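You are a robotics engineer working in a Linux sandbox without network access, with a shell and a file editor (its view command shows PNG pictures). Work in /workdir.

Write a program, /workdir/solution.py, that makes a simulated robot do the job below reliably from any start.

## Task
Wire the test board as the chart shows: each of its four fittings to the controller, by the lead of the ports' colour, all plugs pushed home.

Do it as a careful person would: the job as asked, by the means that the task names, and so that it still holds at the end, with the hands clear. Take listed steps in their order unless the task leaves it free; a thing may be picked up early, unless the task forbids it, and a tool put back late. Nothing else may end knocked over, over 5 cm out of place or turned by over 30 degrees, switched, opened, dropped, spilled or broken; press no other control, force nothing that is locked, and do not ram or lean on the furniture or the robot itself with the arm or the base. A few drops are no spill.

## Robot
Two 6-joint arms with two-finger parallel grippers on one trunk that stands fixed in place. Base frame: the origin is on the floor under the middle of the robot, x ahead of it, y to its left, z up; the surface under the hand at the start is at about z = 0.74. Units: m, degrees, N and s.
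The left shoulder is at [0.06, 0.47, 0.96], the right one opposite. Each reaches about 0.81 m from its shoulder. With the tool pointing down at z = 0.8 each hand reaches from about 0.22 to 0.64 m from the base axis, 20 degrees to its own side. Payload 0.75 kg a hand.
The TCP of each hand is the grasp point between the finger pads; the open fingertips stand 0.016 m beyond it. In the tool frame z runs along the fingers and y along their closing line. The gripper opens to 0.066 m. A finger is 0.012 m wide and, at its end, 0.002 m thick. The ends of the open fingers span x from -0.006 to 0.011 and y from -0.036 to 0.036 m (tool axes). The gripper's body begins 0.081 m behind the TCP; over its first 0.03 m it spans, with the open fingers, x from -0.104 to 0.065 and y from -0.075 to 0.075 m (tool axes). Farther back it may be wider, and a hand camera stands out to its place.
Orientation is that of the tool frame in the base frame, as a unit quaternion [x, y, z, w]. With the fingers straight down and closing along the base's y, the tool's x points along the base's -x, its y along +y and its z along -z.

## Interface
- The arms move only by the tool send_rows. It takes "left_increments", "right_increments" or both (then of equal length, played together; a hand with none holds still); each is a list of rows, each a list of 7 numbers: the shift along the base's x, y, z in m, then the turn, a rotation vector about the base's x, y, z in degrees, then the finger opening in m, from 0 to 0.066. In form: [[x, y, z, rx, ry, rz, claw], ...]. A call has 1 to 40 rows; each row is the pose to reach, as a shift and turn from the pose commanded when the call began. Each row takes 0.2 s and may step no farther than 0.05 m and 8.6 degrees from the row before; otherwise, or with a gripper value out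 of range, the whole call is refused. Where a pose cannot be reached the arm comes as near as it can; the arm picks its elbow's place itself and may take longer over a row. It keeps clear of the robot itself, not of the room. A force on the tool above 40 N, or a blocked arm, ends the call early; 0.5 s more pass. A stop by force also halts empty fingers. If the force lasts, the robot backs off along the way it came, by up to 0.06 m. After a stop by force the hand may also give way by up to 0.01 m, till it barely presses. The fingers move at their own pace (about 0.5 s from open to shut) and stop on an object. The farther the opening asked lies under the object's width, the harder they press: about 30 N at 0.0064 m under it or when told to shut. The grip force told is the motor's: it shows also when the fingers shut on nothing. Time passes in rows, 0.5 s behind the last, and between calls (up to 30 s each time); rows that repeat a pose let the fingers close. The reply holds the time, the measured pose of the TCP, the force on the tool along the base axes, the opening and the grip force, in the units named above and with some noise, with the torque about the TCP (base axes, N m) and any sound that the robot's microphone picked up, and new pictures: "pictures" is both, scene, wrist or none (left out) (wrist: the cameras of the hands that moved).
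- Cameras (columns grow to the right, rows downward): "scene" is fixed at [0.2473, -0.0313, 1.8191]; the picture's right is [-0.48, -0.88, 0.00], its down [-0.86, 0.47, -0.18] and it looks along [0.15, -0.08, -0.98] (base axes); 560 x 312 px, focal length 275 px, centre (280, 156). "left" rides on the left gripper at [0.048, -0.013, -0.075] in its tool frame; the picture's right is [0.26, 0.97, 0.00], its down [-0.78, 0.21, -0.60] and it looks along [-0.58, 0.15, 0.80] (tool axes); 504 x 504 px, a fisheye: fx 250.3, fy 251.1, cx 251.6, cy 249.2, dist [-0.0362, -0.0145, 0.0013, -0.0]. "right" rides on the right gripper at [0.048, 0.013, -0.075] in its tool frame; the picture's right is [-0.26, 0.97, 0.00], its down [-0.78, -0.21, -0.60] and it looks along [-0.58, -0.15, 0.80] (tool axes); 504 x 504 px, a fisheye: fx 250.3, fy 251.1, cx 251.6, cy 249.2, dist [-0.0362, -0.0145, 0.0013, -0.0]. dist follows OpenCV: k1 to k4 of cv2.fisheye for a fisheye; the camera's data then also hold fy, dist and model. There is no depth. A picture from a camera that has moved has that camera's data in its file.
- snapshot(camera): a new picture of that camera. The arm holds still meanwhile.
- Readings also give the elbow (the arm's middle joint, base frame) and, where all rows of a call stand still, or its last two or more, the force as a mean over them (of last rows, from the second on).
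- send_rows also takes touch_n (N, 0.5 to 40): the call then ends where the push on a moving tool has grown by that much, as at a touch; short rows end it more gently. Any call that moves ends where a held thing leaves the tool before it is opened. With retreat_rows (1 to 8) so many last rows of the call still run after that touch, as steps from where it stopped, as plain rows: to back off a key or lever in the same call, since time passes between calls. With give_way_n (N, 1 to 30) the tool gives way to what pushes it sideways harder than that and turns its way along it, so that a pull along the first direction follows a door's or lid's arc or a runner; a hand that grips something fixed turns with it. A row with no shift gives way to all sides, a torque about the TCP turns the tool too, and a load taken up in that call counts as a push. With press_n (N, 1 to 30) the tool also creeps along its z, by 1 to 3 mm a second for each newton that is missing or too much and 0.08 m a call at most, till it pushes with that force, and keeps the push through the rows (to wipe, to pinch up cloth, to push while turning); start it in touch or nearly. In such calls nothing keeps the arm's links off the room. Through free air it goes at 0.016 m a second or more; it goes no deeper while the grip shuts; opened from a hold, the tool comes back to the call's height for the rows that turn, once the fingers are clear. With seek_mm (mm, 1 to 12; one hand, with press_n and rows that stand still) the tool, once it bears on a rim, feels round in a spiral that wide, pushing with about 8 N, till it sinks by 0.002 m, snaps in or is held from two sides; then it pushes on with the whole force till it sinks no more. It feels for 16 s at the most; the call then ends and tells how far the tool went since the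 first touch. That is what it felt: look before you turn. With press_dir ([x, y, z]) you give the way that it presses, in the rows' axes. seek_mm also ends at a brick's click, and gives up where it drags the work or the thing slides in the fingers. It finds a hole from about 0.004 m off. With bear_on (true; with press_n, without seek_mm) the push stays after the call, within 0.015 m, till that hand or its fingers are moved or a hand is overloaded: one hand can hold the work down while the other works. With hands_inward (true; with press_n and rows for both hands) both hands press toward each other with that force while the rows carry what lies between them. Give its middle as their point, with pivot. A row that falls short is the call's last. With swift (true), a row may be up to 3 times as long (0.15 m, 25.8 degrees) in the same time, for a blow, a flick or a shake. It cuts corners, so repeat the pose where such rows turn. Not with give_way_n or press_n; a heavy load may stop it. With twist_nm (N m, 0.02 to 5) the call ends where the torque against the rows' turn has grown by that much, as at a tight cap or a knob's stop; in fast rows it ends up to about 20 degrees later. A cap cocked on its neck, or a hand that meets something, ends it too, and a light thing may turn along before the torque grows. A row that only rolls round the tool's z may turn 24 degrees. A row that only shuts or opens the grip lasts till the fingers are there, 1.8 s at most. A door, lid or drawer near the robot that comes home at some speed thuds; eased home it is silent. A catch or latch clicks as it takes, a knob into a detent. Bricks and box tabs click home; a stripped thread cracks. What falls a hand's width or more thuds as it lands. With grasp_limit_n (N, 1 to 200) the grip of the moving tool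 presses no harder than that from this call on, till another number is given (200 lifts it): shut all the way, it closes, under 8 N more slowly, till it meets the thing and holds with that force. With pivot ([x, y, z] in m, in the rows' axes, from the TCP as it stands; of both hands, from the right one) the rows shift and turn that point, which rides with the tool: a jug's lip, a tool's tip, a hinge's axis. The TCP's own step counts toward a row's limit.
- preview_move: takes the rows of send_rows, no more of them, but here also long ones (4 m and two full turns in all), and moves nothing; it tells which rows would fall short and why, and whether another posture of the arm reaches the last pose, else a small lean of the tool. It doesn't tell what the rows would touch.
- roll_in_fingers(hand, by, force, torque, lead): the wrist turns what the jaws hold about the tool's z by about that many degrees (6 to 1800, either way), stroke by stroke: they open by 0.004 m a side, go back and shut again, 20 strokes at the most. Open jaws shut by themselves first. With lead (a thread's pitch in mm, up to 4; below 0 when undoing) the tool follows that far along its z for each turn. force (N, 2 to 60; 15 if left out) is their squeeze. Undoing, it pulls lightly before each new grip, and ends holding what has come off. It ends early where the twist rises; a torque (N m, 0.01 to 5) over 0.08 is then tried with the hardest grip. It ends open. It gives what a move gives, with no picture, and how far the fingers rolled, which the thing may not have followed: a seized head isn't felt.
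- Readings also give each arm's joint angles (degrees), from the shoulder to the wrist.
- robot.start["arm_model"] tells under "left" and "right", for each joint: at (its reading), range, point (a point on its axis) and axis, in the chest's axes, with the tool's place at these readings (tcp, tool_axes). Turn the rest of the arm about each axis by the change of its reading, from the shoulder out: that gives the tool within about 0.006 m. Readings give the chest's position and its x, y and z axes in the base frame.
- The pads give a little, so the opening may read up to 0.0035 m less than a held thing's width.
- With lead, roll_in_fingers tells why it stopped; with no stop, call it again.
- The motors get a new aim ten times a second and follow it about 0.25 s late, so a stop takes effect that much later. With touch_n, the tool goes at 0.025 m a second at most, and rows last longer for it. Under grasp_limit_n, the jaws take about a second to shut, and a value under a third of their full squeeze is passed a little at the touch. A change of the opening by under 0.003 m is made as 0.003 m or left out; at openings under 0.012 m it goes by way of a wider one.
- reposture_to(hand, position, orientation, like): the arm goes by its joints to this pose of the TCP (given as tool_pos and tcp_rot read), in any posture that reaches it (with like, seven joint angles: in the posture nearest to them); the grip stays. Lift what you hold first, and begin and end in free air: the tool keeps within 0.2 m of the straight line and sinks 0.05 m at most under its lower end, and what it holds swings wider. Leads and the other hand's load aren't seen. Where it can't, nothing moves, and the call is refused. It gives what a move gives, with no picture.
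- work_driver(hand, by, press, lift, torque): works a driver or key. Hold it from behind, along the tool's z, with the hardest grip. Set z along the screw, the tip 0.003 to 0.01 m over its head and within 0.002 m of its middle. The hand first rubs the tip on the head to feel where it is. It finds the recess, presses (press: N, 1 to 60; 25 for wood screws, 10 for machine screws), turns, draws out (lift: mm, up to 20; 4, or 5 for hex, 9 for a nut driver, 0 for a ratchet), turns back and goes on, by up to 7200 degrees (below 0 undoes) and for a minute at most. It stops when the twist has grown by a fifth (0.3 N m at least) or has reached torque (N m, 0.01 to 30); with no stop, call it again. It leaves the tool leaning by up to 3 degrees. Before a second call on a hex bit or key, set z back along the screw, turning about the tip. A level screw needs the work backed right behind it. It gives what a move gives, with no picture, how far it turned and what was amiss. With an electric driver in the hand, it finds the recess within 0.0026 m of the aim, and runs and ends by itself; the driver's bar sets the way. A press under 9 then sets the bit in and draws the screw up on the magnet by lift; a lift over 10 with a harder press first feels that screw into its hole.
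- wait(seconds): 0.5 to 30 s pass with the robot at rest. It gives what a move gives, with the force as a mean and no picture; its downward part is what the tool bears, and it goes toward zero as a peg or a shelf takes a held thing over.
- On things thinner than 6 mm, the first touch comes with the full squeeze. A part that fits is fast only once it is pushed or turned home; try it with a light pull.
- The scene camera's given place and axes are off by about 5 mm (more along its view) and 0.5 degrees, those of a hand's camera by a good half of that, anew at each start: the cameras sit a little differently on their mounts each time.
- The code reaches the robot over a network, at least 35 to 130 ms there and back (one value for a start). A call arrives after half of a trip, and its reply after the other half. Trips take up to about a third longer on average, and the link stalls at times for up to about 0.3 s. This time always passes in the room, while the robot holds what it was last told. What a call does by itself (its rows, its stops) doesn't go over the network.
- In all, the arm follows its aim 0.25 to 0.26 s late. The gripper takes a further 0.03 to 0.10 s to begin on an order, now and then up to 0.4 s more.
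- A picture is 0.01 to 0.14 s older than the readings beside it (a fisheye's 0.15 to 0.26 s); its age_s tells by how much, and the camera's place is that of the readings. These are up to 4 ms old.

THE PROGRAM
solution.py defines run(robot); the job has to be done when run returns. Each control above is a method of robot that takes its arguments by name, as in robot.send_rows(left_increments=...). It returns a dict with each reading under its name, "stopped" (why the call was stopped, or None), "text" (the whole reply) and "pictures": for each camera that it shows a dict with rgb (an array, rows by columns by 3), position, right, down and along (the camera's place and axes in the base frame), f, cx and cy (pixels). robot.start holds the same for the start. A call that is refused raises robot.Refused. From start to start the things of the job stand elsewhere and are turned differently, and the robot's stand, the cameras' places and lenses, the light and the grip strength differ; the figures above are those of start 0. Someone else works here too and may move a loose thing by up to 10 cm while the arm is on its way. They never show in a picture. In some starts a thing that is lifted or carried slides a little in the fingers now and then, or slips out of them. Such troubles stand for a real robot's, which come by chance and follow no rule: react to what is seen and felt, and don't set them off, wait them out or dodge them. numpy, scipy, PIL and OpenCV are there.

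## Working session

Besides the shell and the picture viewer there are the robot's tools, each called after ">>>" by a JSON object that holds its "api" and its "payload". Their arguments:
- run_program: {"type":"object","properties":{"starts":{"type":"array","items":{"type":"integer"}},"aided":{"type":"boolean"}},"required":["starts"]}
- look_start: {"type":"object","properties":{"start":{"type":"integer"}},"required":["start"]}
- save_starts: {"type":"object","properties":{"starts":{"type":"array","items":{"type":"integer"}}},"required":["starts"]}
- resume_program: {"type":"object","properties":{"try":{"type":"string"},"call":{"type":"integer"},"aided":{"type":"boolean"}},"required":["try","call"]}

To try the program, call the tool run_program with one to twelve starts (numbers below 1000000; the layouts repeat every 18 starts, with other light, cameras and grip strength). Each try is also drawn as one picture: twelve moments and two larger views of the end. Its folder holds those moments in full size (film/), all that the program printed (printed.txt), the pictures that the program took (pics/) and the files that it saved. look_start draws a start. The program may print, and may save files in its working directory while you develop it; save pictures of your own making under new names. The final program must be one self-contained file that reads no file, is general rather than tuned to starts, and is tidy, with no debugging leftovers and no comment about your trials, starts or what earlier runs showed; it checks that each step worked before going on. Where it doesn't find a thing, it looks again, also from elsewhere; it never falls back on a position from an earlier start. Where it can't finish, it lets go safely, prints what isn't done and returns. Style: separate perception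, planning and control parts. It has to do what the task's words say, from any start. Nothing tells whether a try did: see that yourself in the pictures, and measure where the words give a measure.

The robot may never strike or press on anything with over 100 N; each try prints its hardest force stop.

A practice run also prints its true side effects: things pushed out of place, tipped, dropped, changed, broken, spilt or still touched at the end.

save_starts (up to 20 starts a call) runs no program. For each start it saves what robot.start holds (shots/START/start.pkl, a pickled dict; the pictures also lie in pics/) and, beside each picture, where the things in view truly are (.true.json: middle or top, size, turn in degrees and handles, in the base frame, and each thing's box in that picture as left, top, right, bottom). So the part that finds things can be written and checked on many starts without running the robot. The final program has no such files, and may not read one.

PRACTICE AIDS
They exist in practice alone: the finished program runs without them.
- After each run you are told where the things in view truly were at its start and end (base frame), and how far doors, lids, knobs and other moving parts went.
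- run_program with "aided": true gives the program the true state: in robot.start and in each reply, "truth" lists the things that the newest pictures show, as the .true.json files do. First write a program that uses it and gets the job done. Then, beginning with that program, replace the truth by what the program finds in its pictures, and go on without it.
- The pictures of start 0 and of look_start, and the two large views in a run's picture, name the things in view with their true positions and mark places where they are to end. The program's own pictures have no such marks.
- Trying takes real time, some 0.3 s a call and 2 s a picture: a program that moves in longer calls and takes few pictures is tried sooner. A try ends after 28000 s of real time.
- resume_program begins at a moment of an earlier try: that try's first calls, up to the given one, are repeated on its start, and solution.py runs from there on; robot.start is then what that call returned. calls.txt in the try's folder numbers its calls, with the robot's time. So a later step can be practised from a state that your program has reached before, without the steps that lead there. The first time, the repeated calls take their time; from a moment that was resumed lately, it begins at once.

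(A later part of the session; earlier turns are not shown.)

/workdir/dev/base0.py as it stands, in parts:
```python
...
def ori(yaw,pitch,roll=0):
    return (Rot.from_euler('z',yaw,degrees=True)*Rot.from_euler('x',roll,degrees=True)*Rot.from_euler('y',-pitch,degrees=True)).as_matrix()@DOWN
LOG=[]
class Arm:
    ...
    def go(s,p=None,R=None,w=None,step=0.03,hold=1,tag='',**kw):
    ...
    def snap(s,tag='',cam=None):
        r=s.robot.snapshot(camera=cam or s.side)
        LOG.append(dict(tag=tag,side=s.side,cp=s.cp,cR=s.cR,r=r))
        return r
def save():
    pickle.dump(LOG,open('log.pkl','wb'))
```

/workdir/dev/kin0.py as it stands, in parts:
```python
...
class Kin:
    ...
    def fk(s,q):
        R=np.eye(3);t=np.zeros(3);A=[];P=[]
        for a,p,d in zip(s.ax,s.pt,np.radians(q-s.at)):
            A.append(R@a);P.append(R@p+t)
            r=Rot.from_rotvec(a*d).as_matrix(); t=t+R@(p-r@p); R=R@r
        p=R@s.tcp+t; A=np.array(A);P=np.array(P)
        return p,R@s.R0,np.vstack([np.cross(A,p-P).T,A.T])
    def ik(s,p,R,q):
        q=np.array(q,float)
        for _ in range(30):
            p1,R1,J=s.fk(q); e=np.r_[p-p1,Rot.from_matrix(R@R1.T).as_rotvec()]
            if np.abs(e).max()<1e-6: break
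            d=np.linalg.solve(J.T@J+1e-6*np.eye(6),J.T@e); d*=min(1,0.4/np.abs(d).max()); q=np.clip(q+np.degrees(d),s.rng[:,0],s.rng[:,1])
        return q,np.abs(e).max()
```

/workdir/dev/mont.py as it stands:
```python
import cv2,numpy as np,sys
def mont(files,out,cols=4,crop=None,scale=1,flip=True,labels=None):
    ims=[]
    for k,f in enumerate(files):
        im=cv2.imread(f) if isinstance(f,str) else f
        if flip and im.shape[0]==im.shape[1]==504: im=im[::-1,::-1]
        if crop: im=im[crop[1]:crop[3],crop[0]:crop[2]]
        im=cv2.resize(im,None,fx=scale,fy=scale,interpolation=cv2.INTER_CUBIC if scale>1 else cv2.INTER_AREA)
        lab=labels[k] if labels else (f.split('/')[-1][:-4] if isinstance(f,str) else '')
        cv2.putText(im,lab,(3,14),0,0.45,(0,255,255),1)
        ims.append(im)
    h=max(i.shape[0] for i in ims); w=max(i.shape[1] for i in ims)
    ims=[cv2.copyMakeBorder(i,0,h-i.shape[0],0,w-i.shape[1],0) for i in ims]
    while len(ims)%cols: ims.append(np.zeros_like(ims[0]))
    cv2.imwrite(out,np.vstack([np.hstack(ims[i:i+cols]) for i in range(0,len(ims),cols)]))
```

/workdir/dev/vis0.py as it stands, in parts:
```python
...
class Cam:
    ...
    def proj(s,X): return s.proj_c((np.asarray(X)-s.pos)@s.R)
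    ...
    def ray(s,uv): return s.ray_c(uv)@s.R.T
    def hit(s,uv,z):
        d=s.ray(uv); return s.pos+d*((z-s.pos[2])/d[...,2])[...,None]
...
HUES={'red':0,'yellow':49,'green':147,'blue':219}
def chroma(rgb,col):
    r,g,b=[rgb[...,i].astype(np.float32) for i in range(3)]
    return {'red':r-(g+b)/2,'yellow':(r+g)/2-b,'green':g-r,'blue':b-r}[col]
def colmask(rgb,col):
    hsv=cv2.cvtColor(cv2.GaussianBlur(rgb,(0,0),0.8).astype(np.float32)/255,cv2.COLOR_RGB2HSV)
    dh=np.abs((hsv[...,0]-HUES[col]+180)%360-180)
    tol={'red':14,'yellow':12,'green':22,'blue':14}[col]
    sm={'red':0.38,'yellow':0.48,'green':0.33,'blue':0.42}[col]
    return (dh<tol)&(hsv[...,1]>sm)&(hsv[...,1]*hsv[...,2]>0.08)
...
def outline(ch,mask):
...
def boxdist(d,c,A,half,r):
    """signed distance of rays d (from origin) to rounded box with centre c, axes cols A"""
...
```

```bash
cd /workdir; cat > dev/t3.py <<'EOF'
import sys; sys.path.insert(0,'dev')
from vis0 import *
from kin0 import *
off={('red',1):0.25,('yellow',1):0.14,('yellow',0):0.075-0.06,}
for i in range(18):
    st=pickle.load(open(f'shots/{i}/start.pkl','rb')); s=''
    for side in('left','right'):
        c=Cam(st['pictures'][side]); found=[]
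        V=c.rgb.max(2).astype(float)
        for col in HUES:
            hsv=cv2.cvtColor(cv2.GaussianBlur(c.rgb,(0,0),0.8).astype(np.float32)/255,cv2.COLOR_RGB2HSV)
            m=colmask(c.rgb,col)|((np.abs((hsv[...,0]-HUES[col]+180)%360-180)<12)&(hsv[...,1]>0.5)&(hsv[...,2]>0.12))
            lab,n=ndi.label(m)
            for k,sl in enumerate(ndi.find_objects(lab)):
                b=lab==k+1
                if not 25<b.sum()<400: continue
                ring=ndi.binary_dilation(b,iterations=3)&~ndi.binary_dilation(b,iterations=2)
                if np.percentile(V[ring],70)>0.75*np.median(V[b]): continue
                X=c.hit(np.array(ndi.center_of_mass(b))[::-1],0.777)
                if 0.45<X[0]<0.7: found.append((round(X[1],3),round(X[0],3),col[0]))
        s+=side[0].upper()+': '+' '.join(f'{c}({x},{y})' for y,x,c in sorted(found)[::-1])+'  '
    print(i,s)
EOF
python3 dev/t3.py
```

```text
0 L: r(0.54,0.247) y(0.473,0.166) y(0.54,0.139) y(0.464,0.114) r(0.451,0.08) r(0.457,0.026) y(0.539,0.024)  R: g(0.569,-0.062) b(0.575,-0.113) b(0.485,-0.218) b(0.59,-0.236) g(0.605,-0.357)  
1 L: y(0.537,0.271) y(0.451,0.236) y(0.545,0.158) r(0.461,0.153) r(0.548,0.11)  R: g(0.54,0.03) b(0.541,-0.015) b(0.484,-0.1) b(0.547,-0.13) b(0.479,-0.154) g(0.551,-0.243)  
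2 L: r(0.573,0.276) y(0.5,0.244) y(0.465,0.197) y(0.564,0.158) y(0.554,0.04)  R: g(0.54,-0.038) b(0.538,-0.088) b(0.534,-0.201) b(0.479,-0.209) b(0.48,-0.261) g(0.53,-0.304)  
3 L: r(0.481,0.436) y(0.481,0.325) y(0.481,0.216) r(0.483,0.166) g(0.484,0.119) b(0.484,0.074)  R: b(0.492,0.025) b(0.488,-0.087) g(0.484,-0.197)  
4 L: r(0.488,0.324) y(0.488,0.216) g(0.49,0.009) b(0.49,-0.038) b(0.49,-0.144)  R: r(0.459,0.264) y(0.465,0.165) g(0.476,-0.04) b(0.478,-0.083) b(0.483,-0.195)  
5 L: y(0.498,0.106) y(0.503,-0.012) r(0.505,-0.056)  R: y(0.495,-0.023) r(0.495,-0.074) g(0.494,-0.123) b(0.494,-0.172) b(0.493,-0.288) g(0.493,-0.396)  
6 L: r(0.54,0.266) y(0.541,0.155) y(0.542,0.04)  R: g(0.535,-0.084) b(0.533,-0.133) b(0.529,-0.246) g(0.524,-0.354)  
7 L: y(0.489,0.299) y(0.491,0.184) b(0.495,-0.083)  R: y(0.456,0.294) y(0.466,0.182) b(0.479,0.036) b(0.49,-0.078)  
8 L: r(0.463,0.285) y(0.466,0.181) y(0.471,0.07)  R: r(0.502,0.018) g(0.498,-0.032) b(0.493,-0.082) b(0.484,-0.198) g(0.474,-0.309)  
9 L: r(0.486,0.228) y(0.486,0.129) y(0.486,0.015) b(0.483,-0.266)  R: r(0.477,-0.023) g(0.48,-0.072) b(0.48,-0.121) b(0.484,-0.234) g(0.488,-0.342)  
10 L: y(0.503,0.206) b(0.491,-0.053) b(0.487,-0.159)  R: g(0.474,-0.038) b(0.47,-0.085) b(0.463,-0.197) g(0.456,-0.303)  
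11 L: r(0.484,0.301) y(0.487,0.193) y(0.49,0.079) b(0.496,-0.192)  R: r(0.503,0.314) y(0.499,0.202) b(0.491,-0.072) b(0.486,-0.177) g(0.483,-0.283)  
12 L: r(0.516,0.254) y(0.512,0.141) y(0.507,0.023) r(0.505,-0.028)  R: y(0.475,0.031) r(0.474,-0.02) g(0.473,-0.069) b(0.468,-0.233) g(0.465,-0.34)  
13 L: r(0.518,0.328) y(0.512,0.211) y(0.506,0.093) r(0.503,0.043)  R: g(0.505,-0.017) b(0.505,-0.068) b(0.507,-0.185) g(0.509,-0.299) b(0.455,-0.317)  
14 L: r(0.509,0.306) y(0.507,0.195) y(0.505,0.079) r(0.504,0.029)  R: y(0.475,0.198) y(0.481,0.088) b(0.493,-0.064) g(0.451,-0.15) b(0.501,-0.179) b(0.458,-0.238) g(0.508,-0.289)  
15 L: r(0.57,0.354) y(0.572,0.24)  R: g(0.546,0.034) b(0.55,-0.016) b(0.559,-0.133) g(0.568,-0.248)  
16 L: r(0.502,0.411) b(0.511,-0.087)  R: b(0.491,0.046) b(0.489,-0.07) g(0.487,-0.18)  
17 L: r(0.566,0.378) y(0.483,0.287) y(0.563,0.265) y(0.466,0.234) r(0.461,0.162) y(0.559,0.155) b(0.553,-0.104)  R: g(0.549,0.021) b(0.545,-0.024) b(0.538,-0.137) g(0.53,-0.244)  
```

```bash
cd /workdir; cat > dev/base1.py <<'EOF'
class Arm2(Arm):
    HALF=np.array([0.38,0.8,0.52,0.42,0.17,0.55])
    def __init__(s,robot,side):
        s.k=Kin(robot.start,side); s.mid=np.array([0.05,0.27,-1.1,0,0.68,0.2]); Arm.__init__(s,robot,side)
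    def qs(s):
        q,_=s.k.ik(s.p,s.R,s.q[s.k.J]); qc,_=s.k.ik(s.cp,s.cR,q); return q,qc
    def fine(s,p,R,w=None,n=3,tol=0.0006,tag='fine',**kw):
        p=np.array(p,float)
        for it in range(n):
            q,qc=s.qs(); qt,_=s.k.ik(p,R,q); d=qt-q
            sg=np.clip(d/0.08,-1,1)
            cmd=qt+s.mid+s.HALF*sg
            cp,cR,_=s.k.fk(cmd)
            import io,contextlib
            with contextlib.redirect_stdout(io.StringIO()):
                s.go(cp,cR,w,tag=tag,hold=1,**kw)
            q2,qc2=s.qs(); mv=q2-q
            e=qc2-q2
            moved=np.abs(mv)>0.15
            s.mid=np.where(moved,s.mid+0.7*(e-s.HALF*np.sign(mv)-s.mid),np.clip(s.mid,e-s.HALF,e+s.HALF))
            err=s.p-p
            print(tag,it,'err',(err*1000).round(1),Rot.from_matrix(s.R@R.T).as_rotvec(degrees=True).round(1),'dq',(q2-qt).round(2),'mid',s.mid.round(2),'f',s.f,'w',s.width,s.last['stopped'])
            if np.linalg.norm(err)<tol: break
def plug_fit(c,col,guess,yaw):
    m=colmask(c.rgb,col); ch=cv2.GaussianBlur(chroma(c.rgb,col),(0,0),0.5); lab,n=ndi.label(m)
    best=min((k for k in range(1,n+1) if (lab==k).sum()>200),key=lambda k:np.linalg.norm(c.hit(np.array(ndi.center_of_mass(lab==k))[::-1],0.747)-guess))
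    p,nr,hi,lo=outline(ch,lab==best); ok=ndi.map_coordinates(c.rgb.mean(2),(p+3*nr).T[::-1],order=1)>70
    d=c.ray(p[ok]); X=c.hit(p.mean(0),0.747)
    def res(x):
        A=Rot.from_euler('z',x[3],degrees=True).as_matrix(); v=x[:3]/1000-c.pos
        return boxdist(d,v,A,[0.0148,0.007,0.007],0.0032)/np.linalg.norm(v)*250
    r=least_squares(res,np.r_[X*1000,yaw],loss='soft_l1',f_scale=0.4)
    print('plug',r.x,np.std(r.fun)); return r.x[:3]/1000,r.x[3]
EOF
cat dev/base0.py dev/vis0.py dev/kin0.py dev/base1.py > solution.py; cat >> solution.py <<'EOF'
def run(robot):
    L=Arm2(robot,'left'); R=Arm2(robot,'right')
    LOG.append(dict(tag='start',r=robot.start))
    R.go([0.35,-0.25,0.95],ori(0,20))
    P=np.array([0.495,0.188,0.747]); yaw=-9
    O=ori(yaw,30)
    L.go(P+[-0.02,0,0.07],O,w=0.04)
    P,yaw=plug_fit(Cam(L.snap('hover')['pictures']['left']),'yellow',P,yaw); O=ori(yaw,30)
    L.fine(P-O[:,2]*0.012+[0,0,0.02],O,w=0.032)
    P,yaw=plug_fit(Cam(L.snap('hover')['pictures']['left']),'yellow',P,yaw); O=ori(yaw,30)
    L.fine(P-O[:,2]*0.012+[0,0,0.004],O)
    L.snap('low')
    for k in range(5):
        L.fine(P-O[:,2]*0.012+[0,0,0.002-0.002*k],O,n=1,tag='down')
    L.snap('low')
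    L.go(w=0.0,hold=3,tag='grip'); L.snap('grip')
    L.go(L.cp+[-0.02,0,0.04],tag='lift'); r=L.snap('lift'); print([t for t in r['truth'] if t['name']=='yellow plug'])
    O=ori(0,30)
    for x,z in((0.48,0.777),(0.495,0.777),(0.505,0.777)):
        L.fine(np.array([x,0.148,z])-O[:,2]*0.012,O); r=L.snap('pre'); print([t for t in r['truth'] if t['name']=='yellow plug'])
    R.go([0.45,0.0,0.86],ori(45,40)); R.snap('side')
    L.snap('scene','scene')
    save()
EOF
```

```text
(no output)
```

>>> {"api": "run_program", "payload": {"starts": [0], "aided": true}}

```text
start 0: the program ran to its end; ended at 29 s after 35 calls; force stops 1, the hardest at 40 N; side effects: tb yellow lead a is still touched; picture: runs/005_start0/film.png
truly, at the start (base frame, m): red lead middle [0.363, 0.045, 0.743]; red plug middle [0.473, 0.09, 0.747], turned -82.0 degrees; red plug middle [0.481, 0.03, 0.747], turned -82.0 degrees; yellow lead middle [0.379, 0.177, 0.743]; yellow plug middle [0.497, 0.188, 0.747], turned -99.0 degrees; yellow plug middle [0.488, 0.128, 0.747], turned -99.0 degrees; blue lead middle [0.349, -0.213, 0.743]; blue plug middle [0.451, -0.273, 0.747], turned -106.0 degrees; blue plug middle [0.468, -0.216, 0.747], turned -106.0 degrees; green lead middle [0.324, -0.087, 0.743]; green plug middle [0.417, -0.161, 0.747], turned -114.0 degrees; green plug middle [0.441, -0.107, 0.747], turned -114.0 degrees
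truly, at the end (base frame, m): red lead middle [0.363, 0.045, 0.743]; red plug middle [0.473, 0.09, 0.747], turned -82.0 degrees; red plug middle [0.481, 0.03, 0.747], turned -82.0 degrees; yellow lead middle [0.384, 0.148, 0.751]; yellow plug middle [0.505, 0.15, 0.776], turned -88.0 degrees; yellow plug middle [0.488, 0.127, 0.747], turned -89.0 degrees; blue lead middle [0.349, -0.213, 0.743]; blue plug middle [0.451, -0.273, 0.747], turned -106.0 degrees; blue plug middle [0.468, -0.216, 0.747], turned -106.0 degrees; green lead middle [0.324, -0.087, 0.743]; green plug middle [0.441, -0.107, 0.747], turned -114.0 degrees; wiring chart middle [0.825, -0.158, 0.873], turned -80.0 degrees; brown box lid flap middle [0.425, 0.533, 0.741], turned to 0.0 degrees (shut 90.0, open 0.0); notebook middle [0.84, 0.4, 0.746], turned -98.0 degrees
truly, parts that move: brown box lid flap turns from 90 (shut) to 0 (open) degrees: 0 at the start, 0 to 0 on the way, 0 at the end; brown box left lid wing turns from 90 (shut) to 0 (open) degrees: 0 at the start, 0 to 0 on the way, 0 at the end; brown box lid turns from 90 (shut) to 0 (open) degrees: 0 at the start, 0 to 0 on the way, 0 at the end
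t': 90, 'foot_top_z': [0.74, 0.754]}]
fine 0 err [-0.5 -9.1  5.4] [-0.2 -1.  -0.1] dq [ 1.04  0.05 -1.05 -0.81  0.86  1.28] mid [-1.01  2.34 -0.76  1.01  0.37 -0.95] f [-4.8  5.9  2.4] w 0.0129 None
fine 1 err [ 1.8 -1.   1.7] [ 0.5 -0.6 -0.5] dq [ 0.15  0.08 -0.33 -0.92  0.32  0.17] mid [-1.11  2.34 -0.53  1.93  0.14 -1.07] f [ 3.4 -5.  -2.8] w 0.0129 None
fine 2 err [ 0.1 -1.4  0.3] [ 0.   0.1 -0.1] dq [ 0.08  0.11 -0.34  0.4   0.2  -0.46] mid [-1.2   2.25 -0.19  1.65 -0.06 -0.74] f [ 4.  -5.5 -4.9] w 0.0129 None
[{'name': 'yellow plug', 'centre': [0.481, 0.148, 0.777], 'size': [0.014, 0.014, 0.05], 'yaw': -88.0, 'tilt': 90, 'foot_top_z': [0.769, 0.784]}, {'name': 'yellow plug', 'centre': [0.487, 0.128, 0.747], 'size': [0.014, 0.014, 0.05], 'yaw': -99.0, 'tilt': 90, 'foot_top_z': [0.74, 0.754]}]
fine 0 err [ 1.6  2.7 -2.4] [0.  0.1 0.4] dq [-0.34  0.27  0.01 -0.13 -0.17  0.21] mid [-0.96  2.06 -0.2   1.74  0.06 -0.89] f [-5.5  5.8  1.9] w 0.0129 None
fine 1 err [-0.4 -0.9  1.1] [-0.1 -0.   0.1] dq [ 0.09 -0.12 -0.03  0.13  0.08  0.06] mid [-1.02  2.14 -0.2   1.65  0.   -0.94] f [ 4.1 -2.7 -4.8] w 0.0129 None
fine 2 err [ 0.7 -0.1  0. ] [-0.1 -0.1 -0.5] dq [-0.12 -0.05  0.15 -0.14 -0.5  -0.34] mid [-0.93  2.19 -0.53  1.75  0.36 -0.6 ] f [ 0.5 -0.9  1. ] w 0.0129 None
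[{'name': 'yellow plug', 'centre': [0.496, 0.149, 0.776], 'size': [0.014, 0.014, 0.05], 'yaw': -88.0, 'tilt': 90, 'foot_top_z': [0.769, 0.783]}, {'name': 'yellow plug', 'centre': [0.487, 0.128, 0.747], 'size': [0.014, 0.014, 0.05], 'yaw': -94.0, 'tilt': 90, 'foot_top_z': [0.74, 0.754]}]
fine 0 err [-0.8 -0.1  0.3] [-0.2  0.3  0.3] dq [-0.02 -0.08 -0.06  0.74  0.18 -0.32] mid [-0.92  2.25 -0.49  1.23  0.23 -0.38] f [-4.5  5.1  1.6] w 0.0129 None
fine 1 err [ 1.3 -0.6  0.7] [-0.4 -0.4  0.2] dq [-0.03 -0.01  0.02 -0.53 -0.36  0.83] mid [-0.92  2.26 -0.49  1.6   0.48 -0.97] f [ 1.4 -0.4  2.5] w 0.0129 None
fine 2 err [-1.1  1.6 -0.4] [0.5 0.3 0.3] dq [ 0.04  0.01 -0.08  0.33  0.73 -0.29] mid [-0.92  2.26 -0.49  1.37 -0.03 -0.76] f [-3.2  3.6  0.4] w 0.0129 None
[{'name': 'yellow plug', 'centre': [0.504, 0.151, 0.776], 'size': [0.014, 0.014, 0.05], 'yaw': -87.0, 'tilt': 90, 'foot_top_z': [0.769, 0.783]}, {'name': 'yellow plug', 'centre': [0.488, 0.127, 0.747], 'size': [0.014, 0.014, 0.05], 'yaw': -89.0, 'tilt': 90, 'foot_top_z': [0.74, 0.754]}]
 right t 28.6 cmd [0.45 0.   0.86] err [-2.2 -4.5 -7.2] [-0.8  1.2  0.2] f [-6.5 -6.5  1.9] w 0.066 0.1 q [ 51.4  36.5   0.   85.1 -10.5  20.4  14.9] None
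```

```bash
cd /workdir; d=$(ls -d runs/*|tail -1); cut -c1-330 $d/printed.txt; python3 -c "
import sys,glob; sys.path.insert(0,'dev')
from mont import *
f=sorted(glob.glob('$d/pics/*_left.png'))[1:]; print(f)
mont(f[1:],'tmp/a.png',4,scale=1.6,crop=(130,130,400,430))
"
```

```text
 right t 1.8 cmd [ 0.35 -0.25  0.95] err [-2.1  2.4 -0.2] [0.  0.4 0.6] f [5.2 5.4 0. ] w 0.066 0.0 q [ 45.1  -3.6   0.  118.3 -17.2  52.4  53.5] None
 left t 4.2 cmd [0.475 0.188 0.817] err [-3.  -1.   6.4] [-0.7 -0.2 -0.8] f [ 1.2 -2.   3.4] w 0.04 0.0 q [ 40.1  27.1   0.  105.8 -36.2  24.4  60.6] None
plug [493.6571 187.2115 745.732  -10.7454] 0.20063743109699156
fine 0 err [-0.2  2.2  0.2] [-0.1  0.1  0.2] dq [-0.24 -0.21  0.35  0.09 -0.2   0.04] mid [ 0.22  0.41 -1.34 -0.06  0.82  0.17] f [-5.4  3.8  3.5] w 0.032 None
fine 1 err [ 0.1  0.2 -0. ] [ 0.5 -0.1 -0.8] dq [-0.02  0.01 -0.   -0.06  0.01 -0.87] mid [ 0.23  0.41 -1.34 -0.06  0.82  0.97] f [-4.3  3.1  1.8] w 0.032 None
plug [492.4597 188.2292 747.1853 -10.7643] 0.27667397675319444
fine 0 err [-1.3  0.5 -1. ] [-0.5  0.   0.3] dq [-0.05 -0.07  0.49 -0.81 -0.62  1.33] mid [ 0.23  0.46 -1.69  0.51  1.25  0.04] f [ 1.8 -1.3  3.2] w 0.032 None
fine 1 err [-0.3 -0.6  0.5] [-0.2  0.1  0.1] dq [ 0.02 -0.08 -0.02  0.55 -0.04 -0.29] mid [ 0.23  0.48 -1.67  0.12  1.28  0.24] f [-5.2  3.7  2.4] w 0.032 None
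fine 2 err [ 1.1 -0.6  1.2] [-0.3 -0.3  0.1] dq [-0.02 -0.06 -0.07 -0.45 -0.13  0.6 ] mid [ 0.23  0.5  -1.67  0.44  1.33 -0.17] f [-0.3 -0.1  3.3] w 0.032 None
down 0 err [ 0.7 -0.5  1.7] [-0.2 -0.3 -0.1] dq [-0.02 -0.19  0.06 -0.38 -0.19  0.3 ] mid [ 0.23  0.64 -1.67  0.71  1.53 -0.8 ] f [-0.3 -0.6  3. ] w 0.032 None
down 0 err [ 0.1 -0.2  2. ] [ 0.1  0.1 -0.3] dq [-0.02 -0.26 -0.08  1.1   0.21 -1.41] mid [ 0.23  0.82 -1.62 -0.65  1.29  0.95] f [-7.8  6.   6.3] w 0.0318 None
down 0 err [ 1.2 -1.6  3.5] [-0.2 -0.7  0. ] dq [ 0.22 -0.32  0.04 -1.78  0.06  1.87] mid [-0.11  1.04 -1.62  0.6   1.25 -0.36] f [-6.5  3.8 12.6] w 0.0316 None
down 0 err [ 1.7 -2.   5.3] [-0.2 -0.5 -0.1] dq [ 0.1  -0.52 -0.18  0.16  0.2  -0.24] mid [-0.21  1.57 -1.49  0.49  1.05 -0.19] f [-16.2   9.   19.7] w 0.0312 None
down 0 err [ 1.8 -1.9  7.1] [-0.3 -0.6 -0.1] dq [ 0.07 -0.81 -0.    0.07  0.11 -0.2 ] mid [-0.28  2.38 -1.49  0.44  0.97 -0.06] f [-13.2   5.5  26.8] w 0.0313 None
grip left t 15.4 cmd [0.4876 0.198  0.7348] err [  2.5327 -11.4211  24.8876] [-1.8 -2.3 -1.4] f [ 2.1 -1.9  0. ] w 0.0242 0.0 q [ 38.7  37.5   0.  102.9 -50.9  17.9  74. ] stopped in row 1 (left hand): the force on the tool passed its limit at 40 N (the readings are from after the stop); the commanded pose is now the measured on
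lift left t 16.6 cmd [0.4676 0.198  0.7748] err [ 2.6327 -9.6211 19.3876] [-1.8 -1.5 -0.9] f [ 5.7 -4.1 -4. ] w 0.0129 29.8 q [ 40.2  30.7   0.  106.7 -43.5  21.2  68. ] None
[{'name': 'yellow plug', 'centre': [0.477, 0.189, 0.783], 'size': [0.014, 0.014, 0.05], 'yaw': -98.0, 'tilt': 90, 'foot_top_z': [0.775, 0.79]}, {'name': 'yellow plug', 'centre': [0.487, 0.128, 0.747], 'size': [0.014, 0.014, 0.05], 'yaw': -99.0, 'tilt': 90, 'foot_top_z': [0.74, 0.754]}]
fine 0 err [-0.5 -9.1  5.4] [-0.2 -1.  -0.1] dq [ 1.04  0.05 -1.05 -0.81  0.86  1.28] mid [-1.01  2.34 -0.76  1.01  0.37 -0.95] f [-4.8  5.9  2.4] w 0.0129 None
fine 1 err [ 1.8 -1.   1.7] [ 0.5 -0.6 -0.5] dq [ 0.15  0.08 -0.33 -0.92  0.32  0.17] mid [-1.11  2.34 -0.53  1.93  0.14 -1.07] f [ 3.4 -5.  -2.8] w 0.0129 None
fine 2 err [ 0.1 -1.4  0.3] [ 0.   0.1 -0.1] dq [ 0.08  0.11 -0.34  0.4   0.2  -0.46] mid [-1.2   2.25 -0.19  1.65 -0.06 -0.74] f [ 4.  -5.5 -4.9] w 0.0129 None
[{'name': 'yellow plug', 'centre': [0.481, 0.148, 0.777], 'size': [0.014, 0.014, 0.05], 'yaw': -88.0, 'tilt': 90, 'foot_top_z': [0.769, 0.784]}, {'name': 'yellow plug', 'centre': [0.487, 0.128, 0.747], 'size': [0.014, 0.014, 0.05], 'yaw': -99.0, 'tilt': 90, 'foot_top_z': [0.74, 0.754]}]
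fine 0 err [ 1.6  2.7 -2.4] [0.  0.1 0.4] dq [-0.34  0.27  0.01 -0.13 -0.17  0.21] mid [-0.96  2.06 -0.2   1.74  0.06 -0.89] f [-5.5  5.8  1.9] w 0.0129 None
fine 1 err [-0.4 -0.9  1.1] [-0.1 -0.   0.1] dq [ 0.09 -0.12 -0.03  0.13  0.08  0.06] mid [-1.02  2.14 -0.2   1.65  0.   -0.94] f [ 4.1 -2.7 -4.8] w 0.0129 None
fine 2 err [ 0.7 -0.1  0. ] [-0.1 -0.1 -0.5] dq [-0.12 -0.05  0.15 -0.14 -0.5  -0.34] mid [-0.93  2.19 -0.53  1.75  0.36 -0.6 ] f [ 0.5 -0.9  1. ] w 0.0129 None
[{'name': 'yellow plug', 'centre': [0.496, 0.149, 0.776], 'size': [0.014, 0.014, 0.05], 'yaw': -88.0, 'tilt': 90, 'foot_top_z': [0.769, 0.783]}, {'name': 'yellow plug', 'centre': [0.487, 0.128, 0.747], 'size': [0.014, 0.014, 0.05], 'yaw': -94.0, 'tilt': 90, 'foot_top_z': [0.74, 0.754]}]
fine 0 err [-0.8 -0.1  0.3] [-0.2  0.3  0.3] dq [-0.02 -0.08 -0.06  0.74  0.18 -0.32] mid [-0.92  2.25 -0.49  1.23  0.23 -0.38] f [-4.5  5.1  1.6] w 0.0129 None
fine 1 err [ 1.3 -0.6  0.7] [-0.4 -0.4  0.2] dq [-0.03 -0.01  0.02 -0.53 -0.36  0.83] mid [-0.92  2.26 -0.49  1.6   0.48 -0.97] f [ 1.4 -0.4  2.5] w 0.0129 None
fine 2 err [-1.1  1.6 -0.4] [0.5 0.3 0.3] dq [ 0.04  0.01 -0.08  0.33  0.73 -0.29] mid [-0.92  2.26 -0.49  1.37 -0.03 -0.76] f [-3.2  3.6  0.4] w 0.0129 None
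[{'name': 'yellow plug', 'centre': [0.504, 0.151, 0.776], 'size': [0.014, 0.014, 0.05], 'yaw': -87.0, 'tilt': 90, 'foot_top_z': [0.769, 0.783]}, {'name': 'yellow plug', 'centre': [0.488, 0.127, 0.747], 'size': [0.014, 0.014, 0.05], 'yaw': -89.0, 'tilt': 90, 'foot_top_z': [0.74, 0.754]}]
 right t 28.6 cmd [0.45 0.   0.86] err [-2.2 -4.5 -7.2] [-0.8  1.2  0.2] f [-6.5 -6.5  1.9] w 0.066 0.1 q [ 51.4  36.5   0.   85.1 -10.5  20.4  14.9] None
['runs/005_start0/pics/003_left.png', 'runs/005_start0/pics/007_left.png', 'runs/005_start0/pics/011_left.png', 'runs/005_start0/pics/018_left.png', 'runs/005_start0/pics/020_left.png', 'runs/005_start0/pics/023_left.png', 'runs/005_start0/pics/027_left.png', 'runs/005_start0/pics/032_left.png', 'runs/005_start0/pics/036_left.png']
```

View /workdir/tmp/a.png

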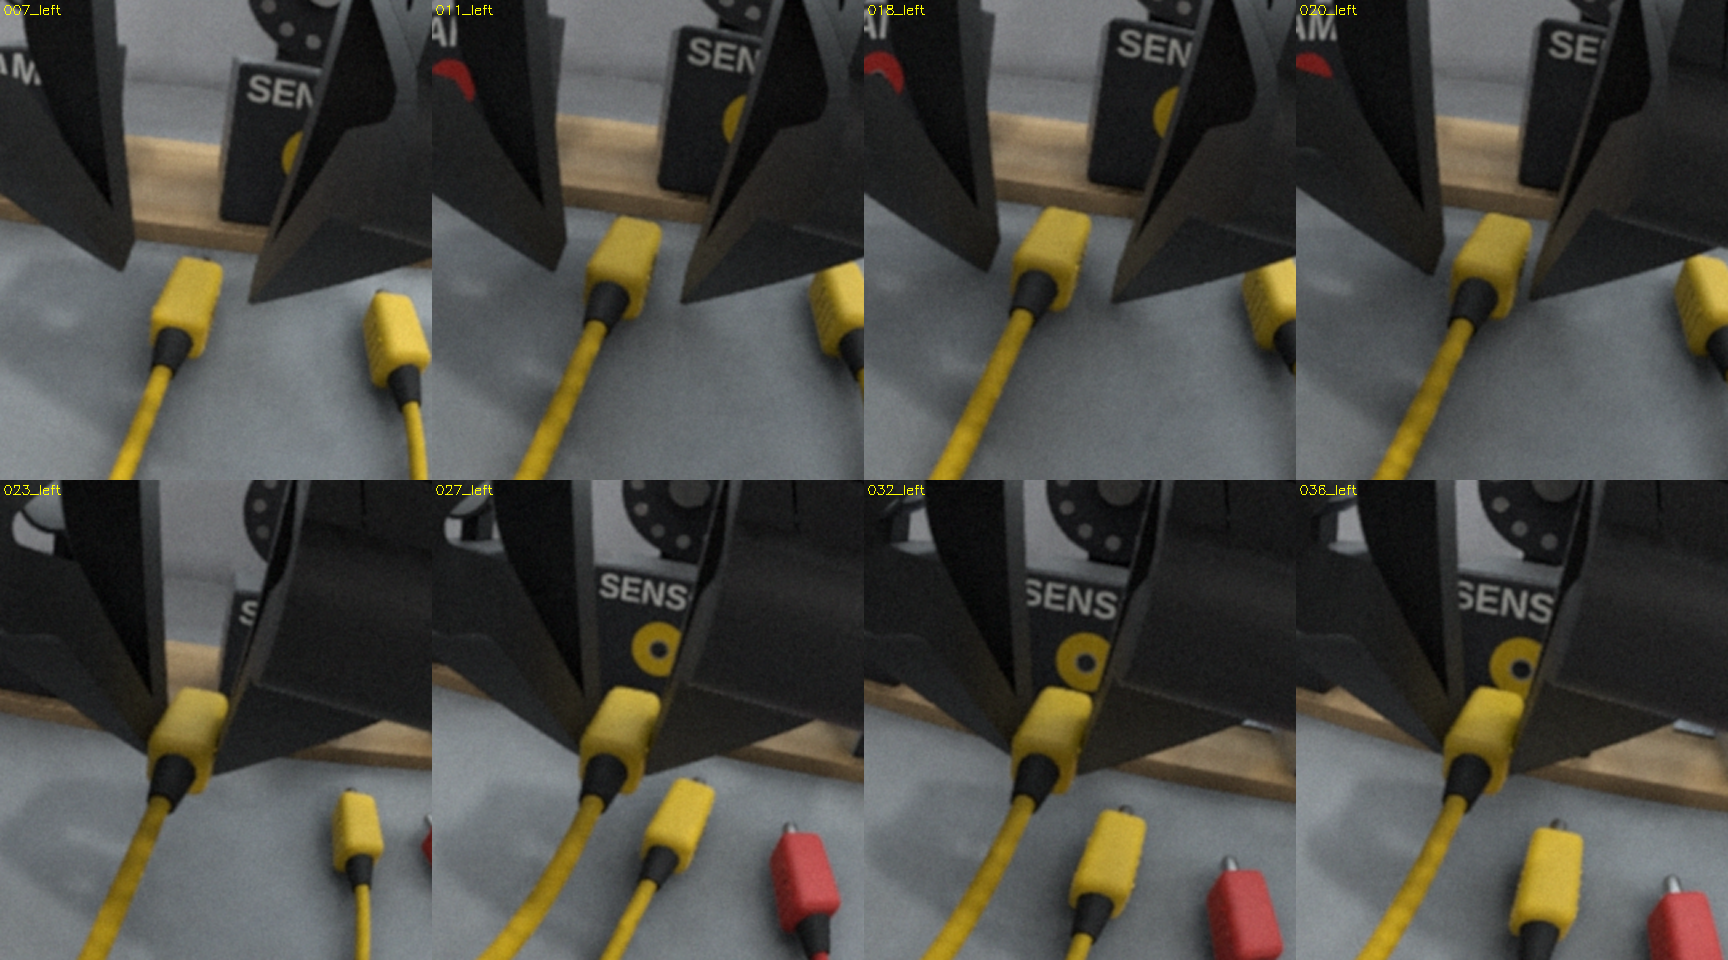

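```bash
cd /workdir; cat > dev/t4.py <<'EOF'
import sys; sys.path.insert(0,'dev')
from vis0 import *
from mont import *
LOG=pickle.load(open('runs/005_start0/log.pkl','rb'))
print([l['r']['stopped'] for l in LOG if l['r']['stopped']])
last=None
for l in LOG:
    r=l['r']
    if 'left_tool_pos' in r: last=r
    if l['tag'] in('pre','lift','low') and 'left' in r.get('pictures',{}):
        c=Cam(r['pictures']['left']); p=np.array(last['left_tool_pos']); R=Rot.from_quat(last['left_tcp_rot']).as_matrix()
        print(l['tag'],'tcp',p,'cam in tool',(c.pos-p)@R*1000)
        m=colmask(c.rgb,'yellow'); ch=cv2.GaussianBlur(chroma(c.rgb,'yellow'),(0,0),0.5)
        uv=c.proj(p+R[:,2]*0.013); m2=m.copy()
        lab,n=ndi.label(ndi.binary_opening(m,iterations=1)); b=lab==lab[int(uv[1]),int(uv[0])]
        pts,nr,hi,lo=outline(ch,b)
        d=c.ray(pts)@R; o=(c.pos-p)@R
        A0=Rot.from_euler('y',30,degrees=True).as_matrix().T@np.diag([-1,1,-1])
        A0=np.array([[-np.cos(np.pi/6),0,np.sin(np.pi/6)],[0,1,0],[-np.sin(np.pi/6),0,-np.cos(np.pi/6)]]).T
        def res(x):
            A=A0@Rot.from_rotvec(x[3:],degrees=True).as_matrix(); v=x[:3]/1000-o
            e=boxdist(d,v,A,[0.0148,0.007,0.007],0.0032)/np.linalg.norm(v)*250
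            return np.r_[e,x[3:]*0.05]
        s=least_squares(res,np.r_[0,0,12,0,0,0.],loss='cauchy',f_scale=0.3)
        print('  plug in tool',s.x,np.median(np.abs(s.fun)),'world',p+R@s.x[:3]/1000,[t['centre'] for t in r['truth'] if t['name']=='yellow plug'][0])
        if l['tag']=='lift':
            im=cv2.resize(c.rgb[:,:,::-1],None,fx=6,fy=6,interpolation=cv2.INTER_CUBIC)
            for q,e in zip(pts,s.fun): cv2.circle(im,tuple(int(v) for v in (q+0.5)*6),2,(0,255,0) if abs(e)<0.4 else ((0,0,255) if e<0 else (255,0,0)),-1)
            u=(uv*6).astype(int); A=im[u[1]-300:u[1]+300,u[0]-250:u[0]+250][::-1,::-1].copy()
im=cv2.imread('runs/005_start0/pics/038_right.png')[::-1,::-1]
mont([A,cv2.resize(im,(600,600)),cv2.resize(im[170:320,150:300],(600,600),interpolation=cv2.INTER_CUBIC)],'tmp/a.png',3)
EOF
ls runs/005_start0/pics/*right.png; python3 dev/t4.py
```

```text
runs/005_start0/pics/000_right.png
runs/005_start0/pics/039_right.png
['stopped in row 1 (left hand): the force on the tool passed its limit at 40 N (the readings are from after the stop); the commanded pose is now the measured one']
low tcp [0.4877 0.1887 0.7628] cam in tool [ 48.6085 -11.4923 -75.144 ]
  plug in tool [ 3.2453  1.0302 16.1129  0.7307  0.5885  0.6771] 0.22234686011635668 world [0.4931 0.1887 0.7472] [0.497, 0.188, 0.747]
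low tcp [0.4884 0.1874 0.7587] cam in tool [ 48.6784 -11.851  -75.4246]
  plug in tool [ 2.4791  1.9122 12.4638  0.3166 -0.0818  0.997 ] 0.3789522119698026 world [0.4929 0.1884 0.7467] [0.497, 0.188, 0.747]
lift tcp [0.4702 0.1884 0.7942] cam in tool [ 48.7248 -11.7394 -75.4337]
  plug in tool [4.8927 1.2228 8.7558 1.4116 2.831  0.7375] 0.45220682302110493 world [0.4706 0.1895 0.7842] [0.477, 0.189, 0.783]
pre tcp [0.4741 0.1466 0.7877] cam in tool [ 48.5593 -11.5329 -75.5823]
  plug in tool [ 4.2374  0.9741  8.9152 -0.9472  1.8504 -0.8305] 0.5696283166441671 world [0.4749 0.1476 0.7779] [0.481, 0.148, 0.777]
pre tcp [0.4897 0.1479 0.7874] cam in tool [ 48.3669 -11.2718 -75.4512]
  plug in tool [ 3.1665  1.1776  8.3613  0.0336 -7.7373 -2.1689] 2.612082858285819 world [0.4912 0.149  0.7786] [0.496, 0.149, 0.776]
pre tcp [0.4979 0.1496 0.787 ] cam in tool [ 48.6065 -11.3657 -75.2093]
  plug in tool [  3.9224   0.6687   6.6848   2.8122 -11.9531  -1.9139] 1.8365529380993824 world [0.4978 0.1503 0.7793] [0.504, 0.151, 0.776][ WARN:0@1.538] global loadsave.cpp:275 findDecoder imread_('runs/005_start0/pics/038_right.png'): can't open/read file: check file path/integrity
Traceback (most recent call last):
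  File "/workdir/dev/t4.py", line 30, in <module>
    im=cv2.imread('runs/005_start0/pics/038_right.png')[::-1,::-1]
       ~~~~~~~~~~~~~~~~~~~~~~~~~~~~~~~~~~~~~~~~~~~~~~~~^^^^^^^^^^^
TypeError: 'NoneType' object is not subscriptable
```

View /workdir/tmp/a.png

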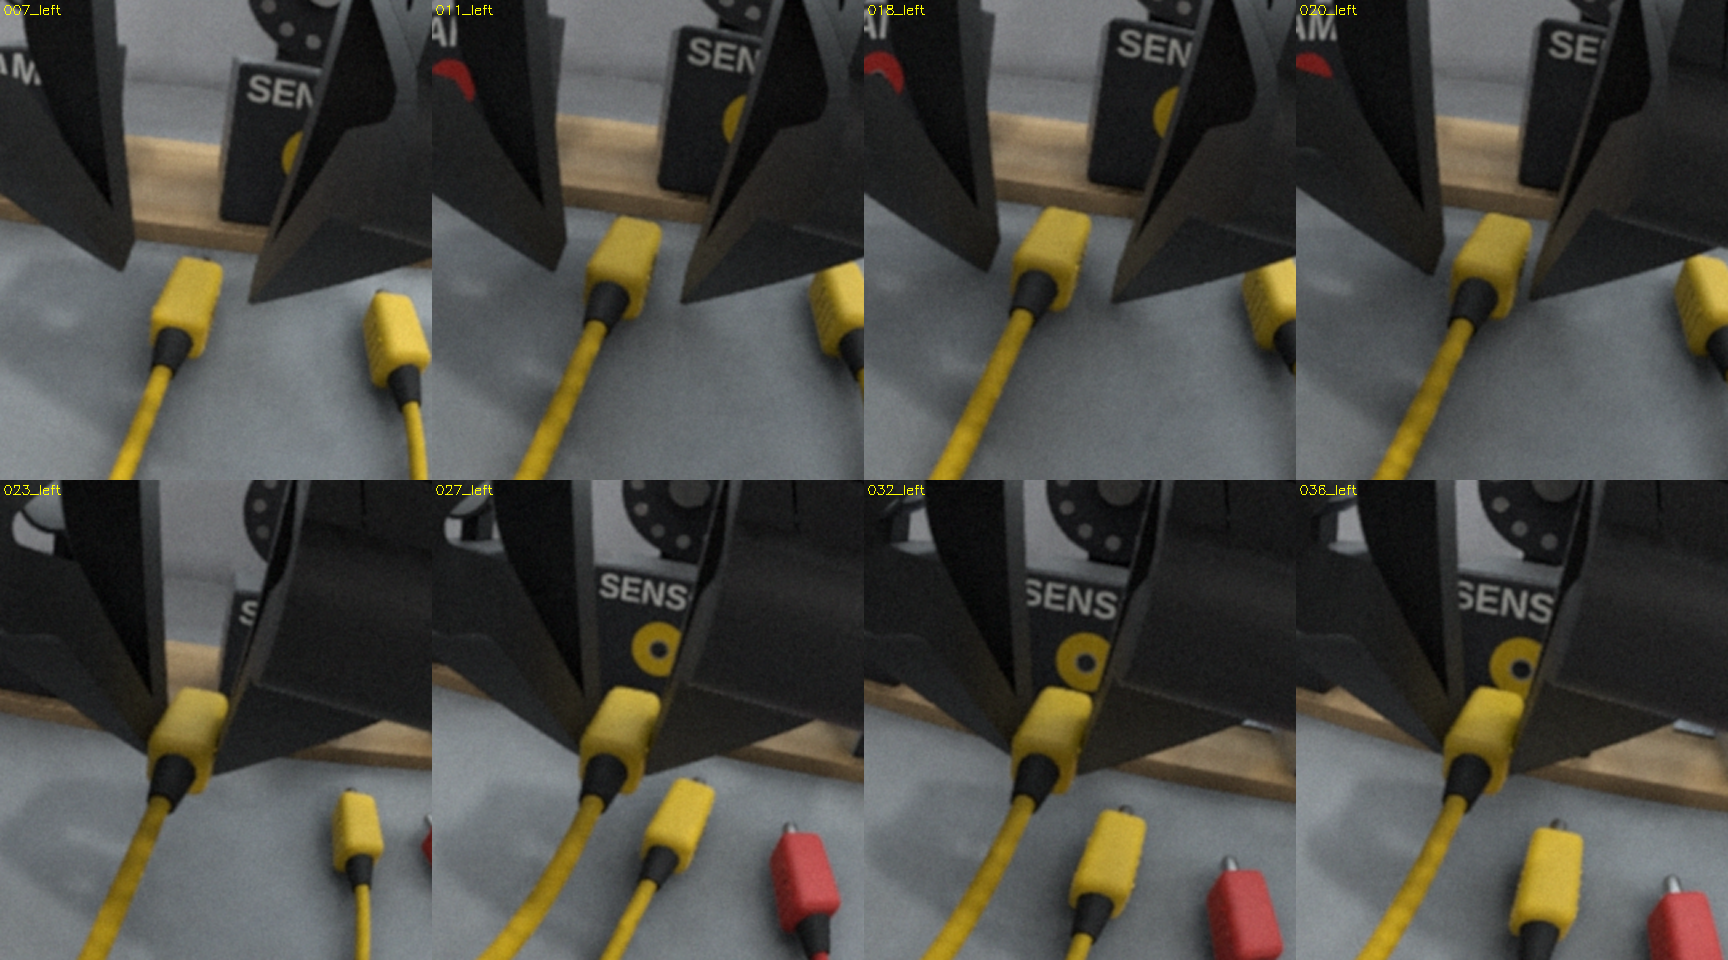

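```bash
cd /workdir; sed -i 's/038_right/039_right/' dev/t4.py; python3 dev/t4.py >/dev/null; cat runs/005_start0/pics/036_left.json; echo; cat runs/005_start0/pics/039_right.json
```

```text
{"position": [0.4185, 0.1375, 0.8282], "right": [-0.2253, 0.9673, -0.1167], "down": [0.38, 0.1976, 0.9037], "along": [0.8971, 0.1592, -0.4122], "f": 250.3, "cx": 251.6, "cy": 249.2, "fy": 251.1, "dist": [-0.0362, -0.0145, 0.0013, -0.0], "model": "fisheye", "age_s": 0.215}
{"position": [0.3789, -0.0553, 0.8804], "right": [-0.5437, 0.8226, 0.1667], "down": [0.3162, 0.0168, 0.9485], "along": [0.7775, 0.5684, -0.2691], "f": 250.3, "cx": 251.6, "cy": 249.2, "fy": 251.1, "dist": [-0.0362, -0.0145, 0.0013, -0.0], "model": "fisheye", "age_s": 0.183}
```

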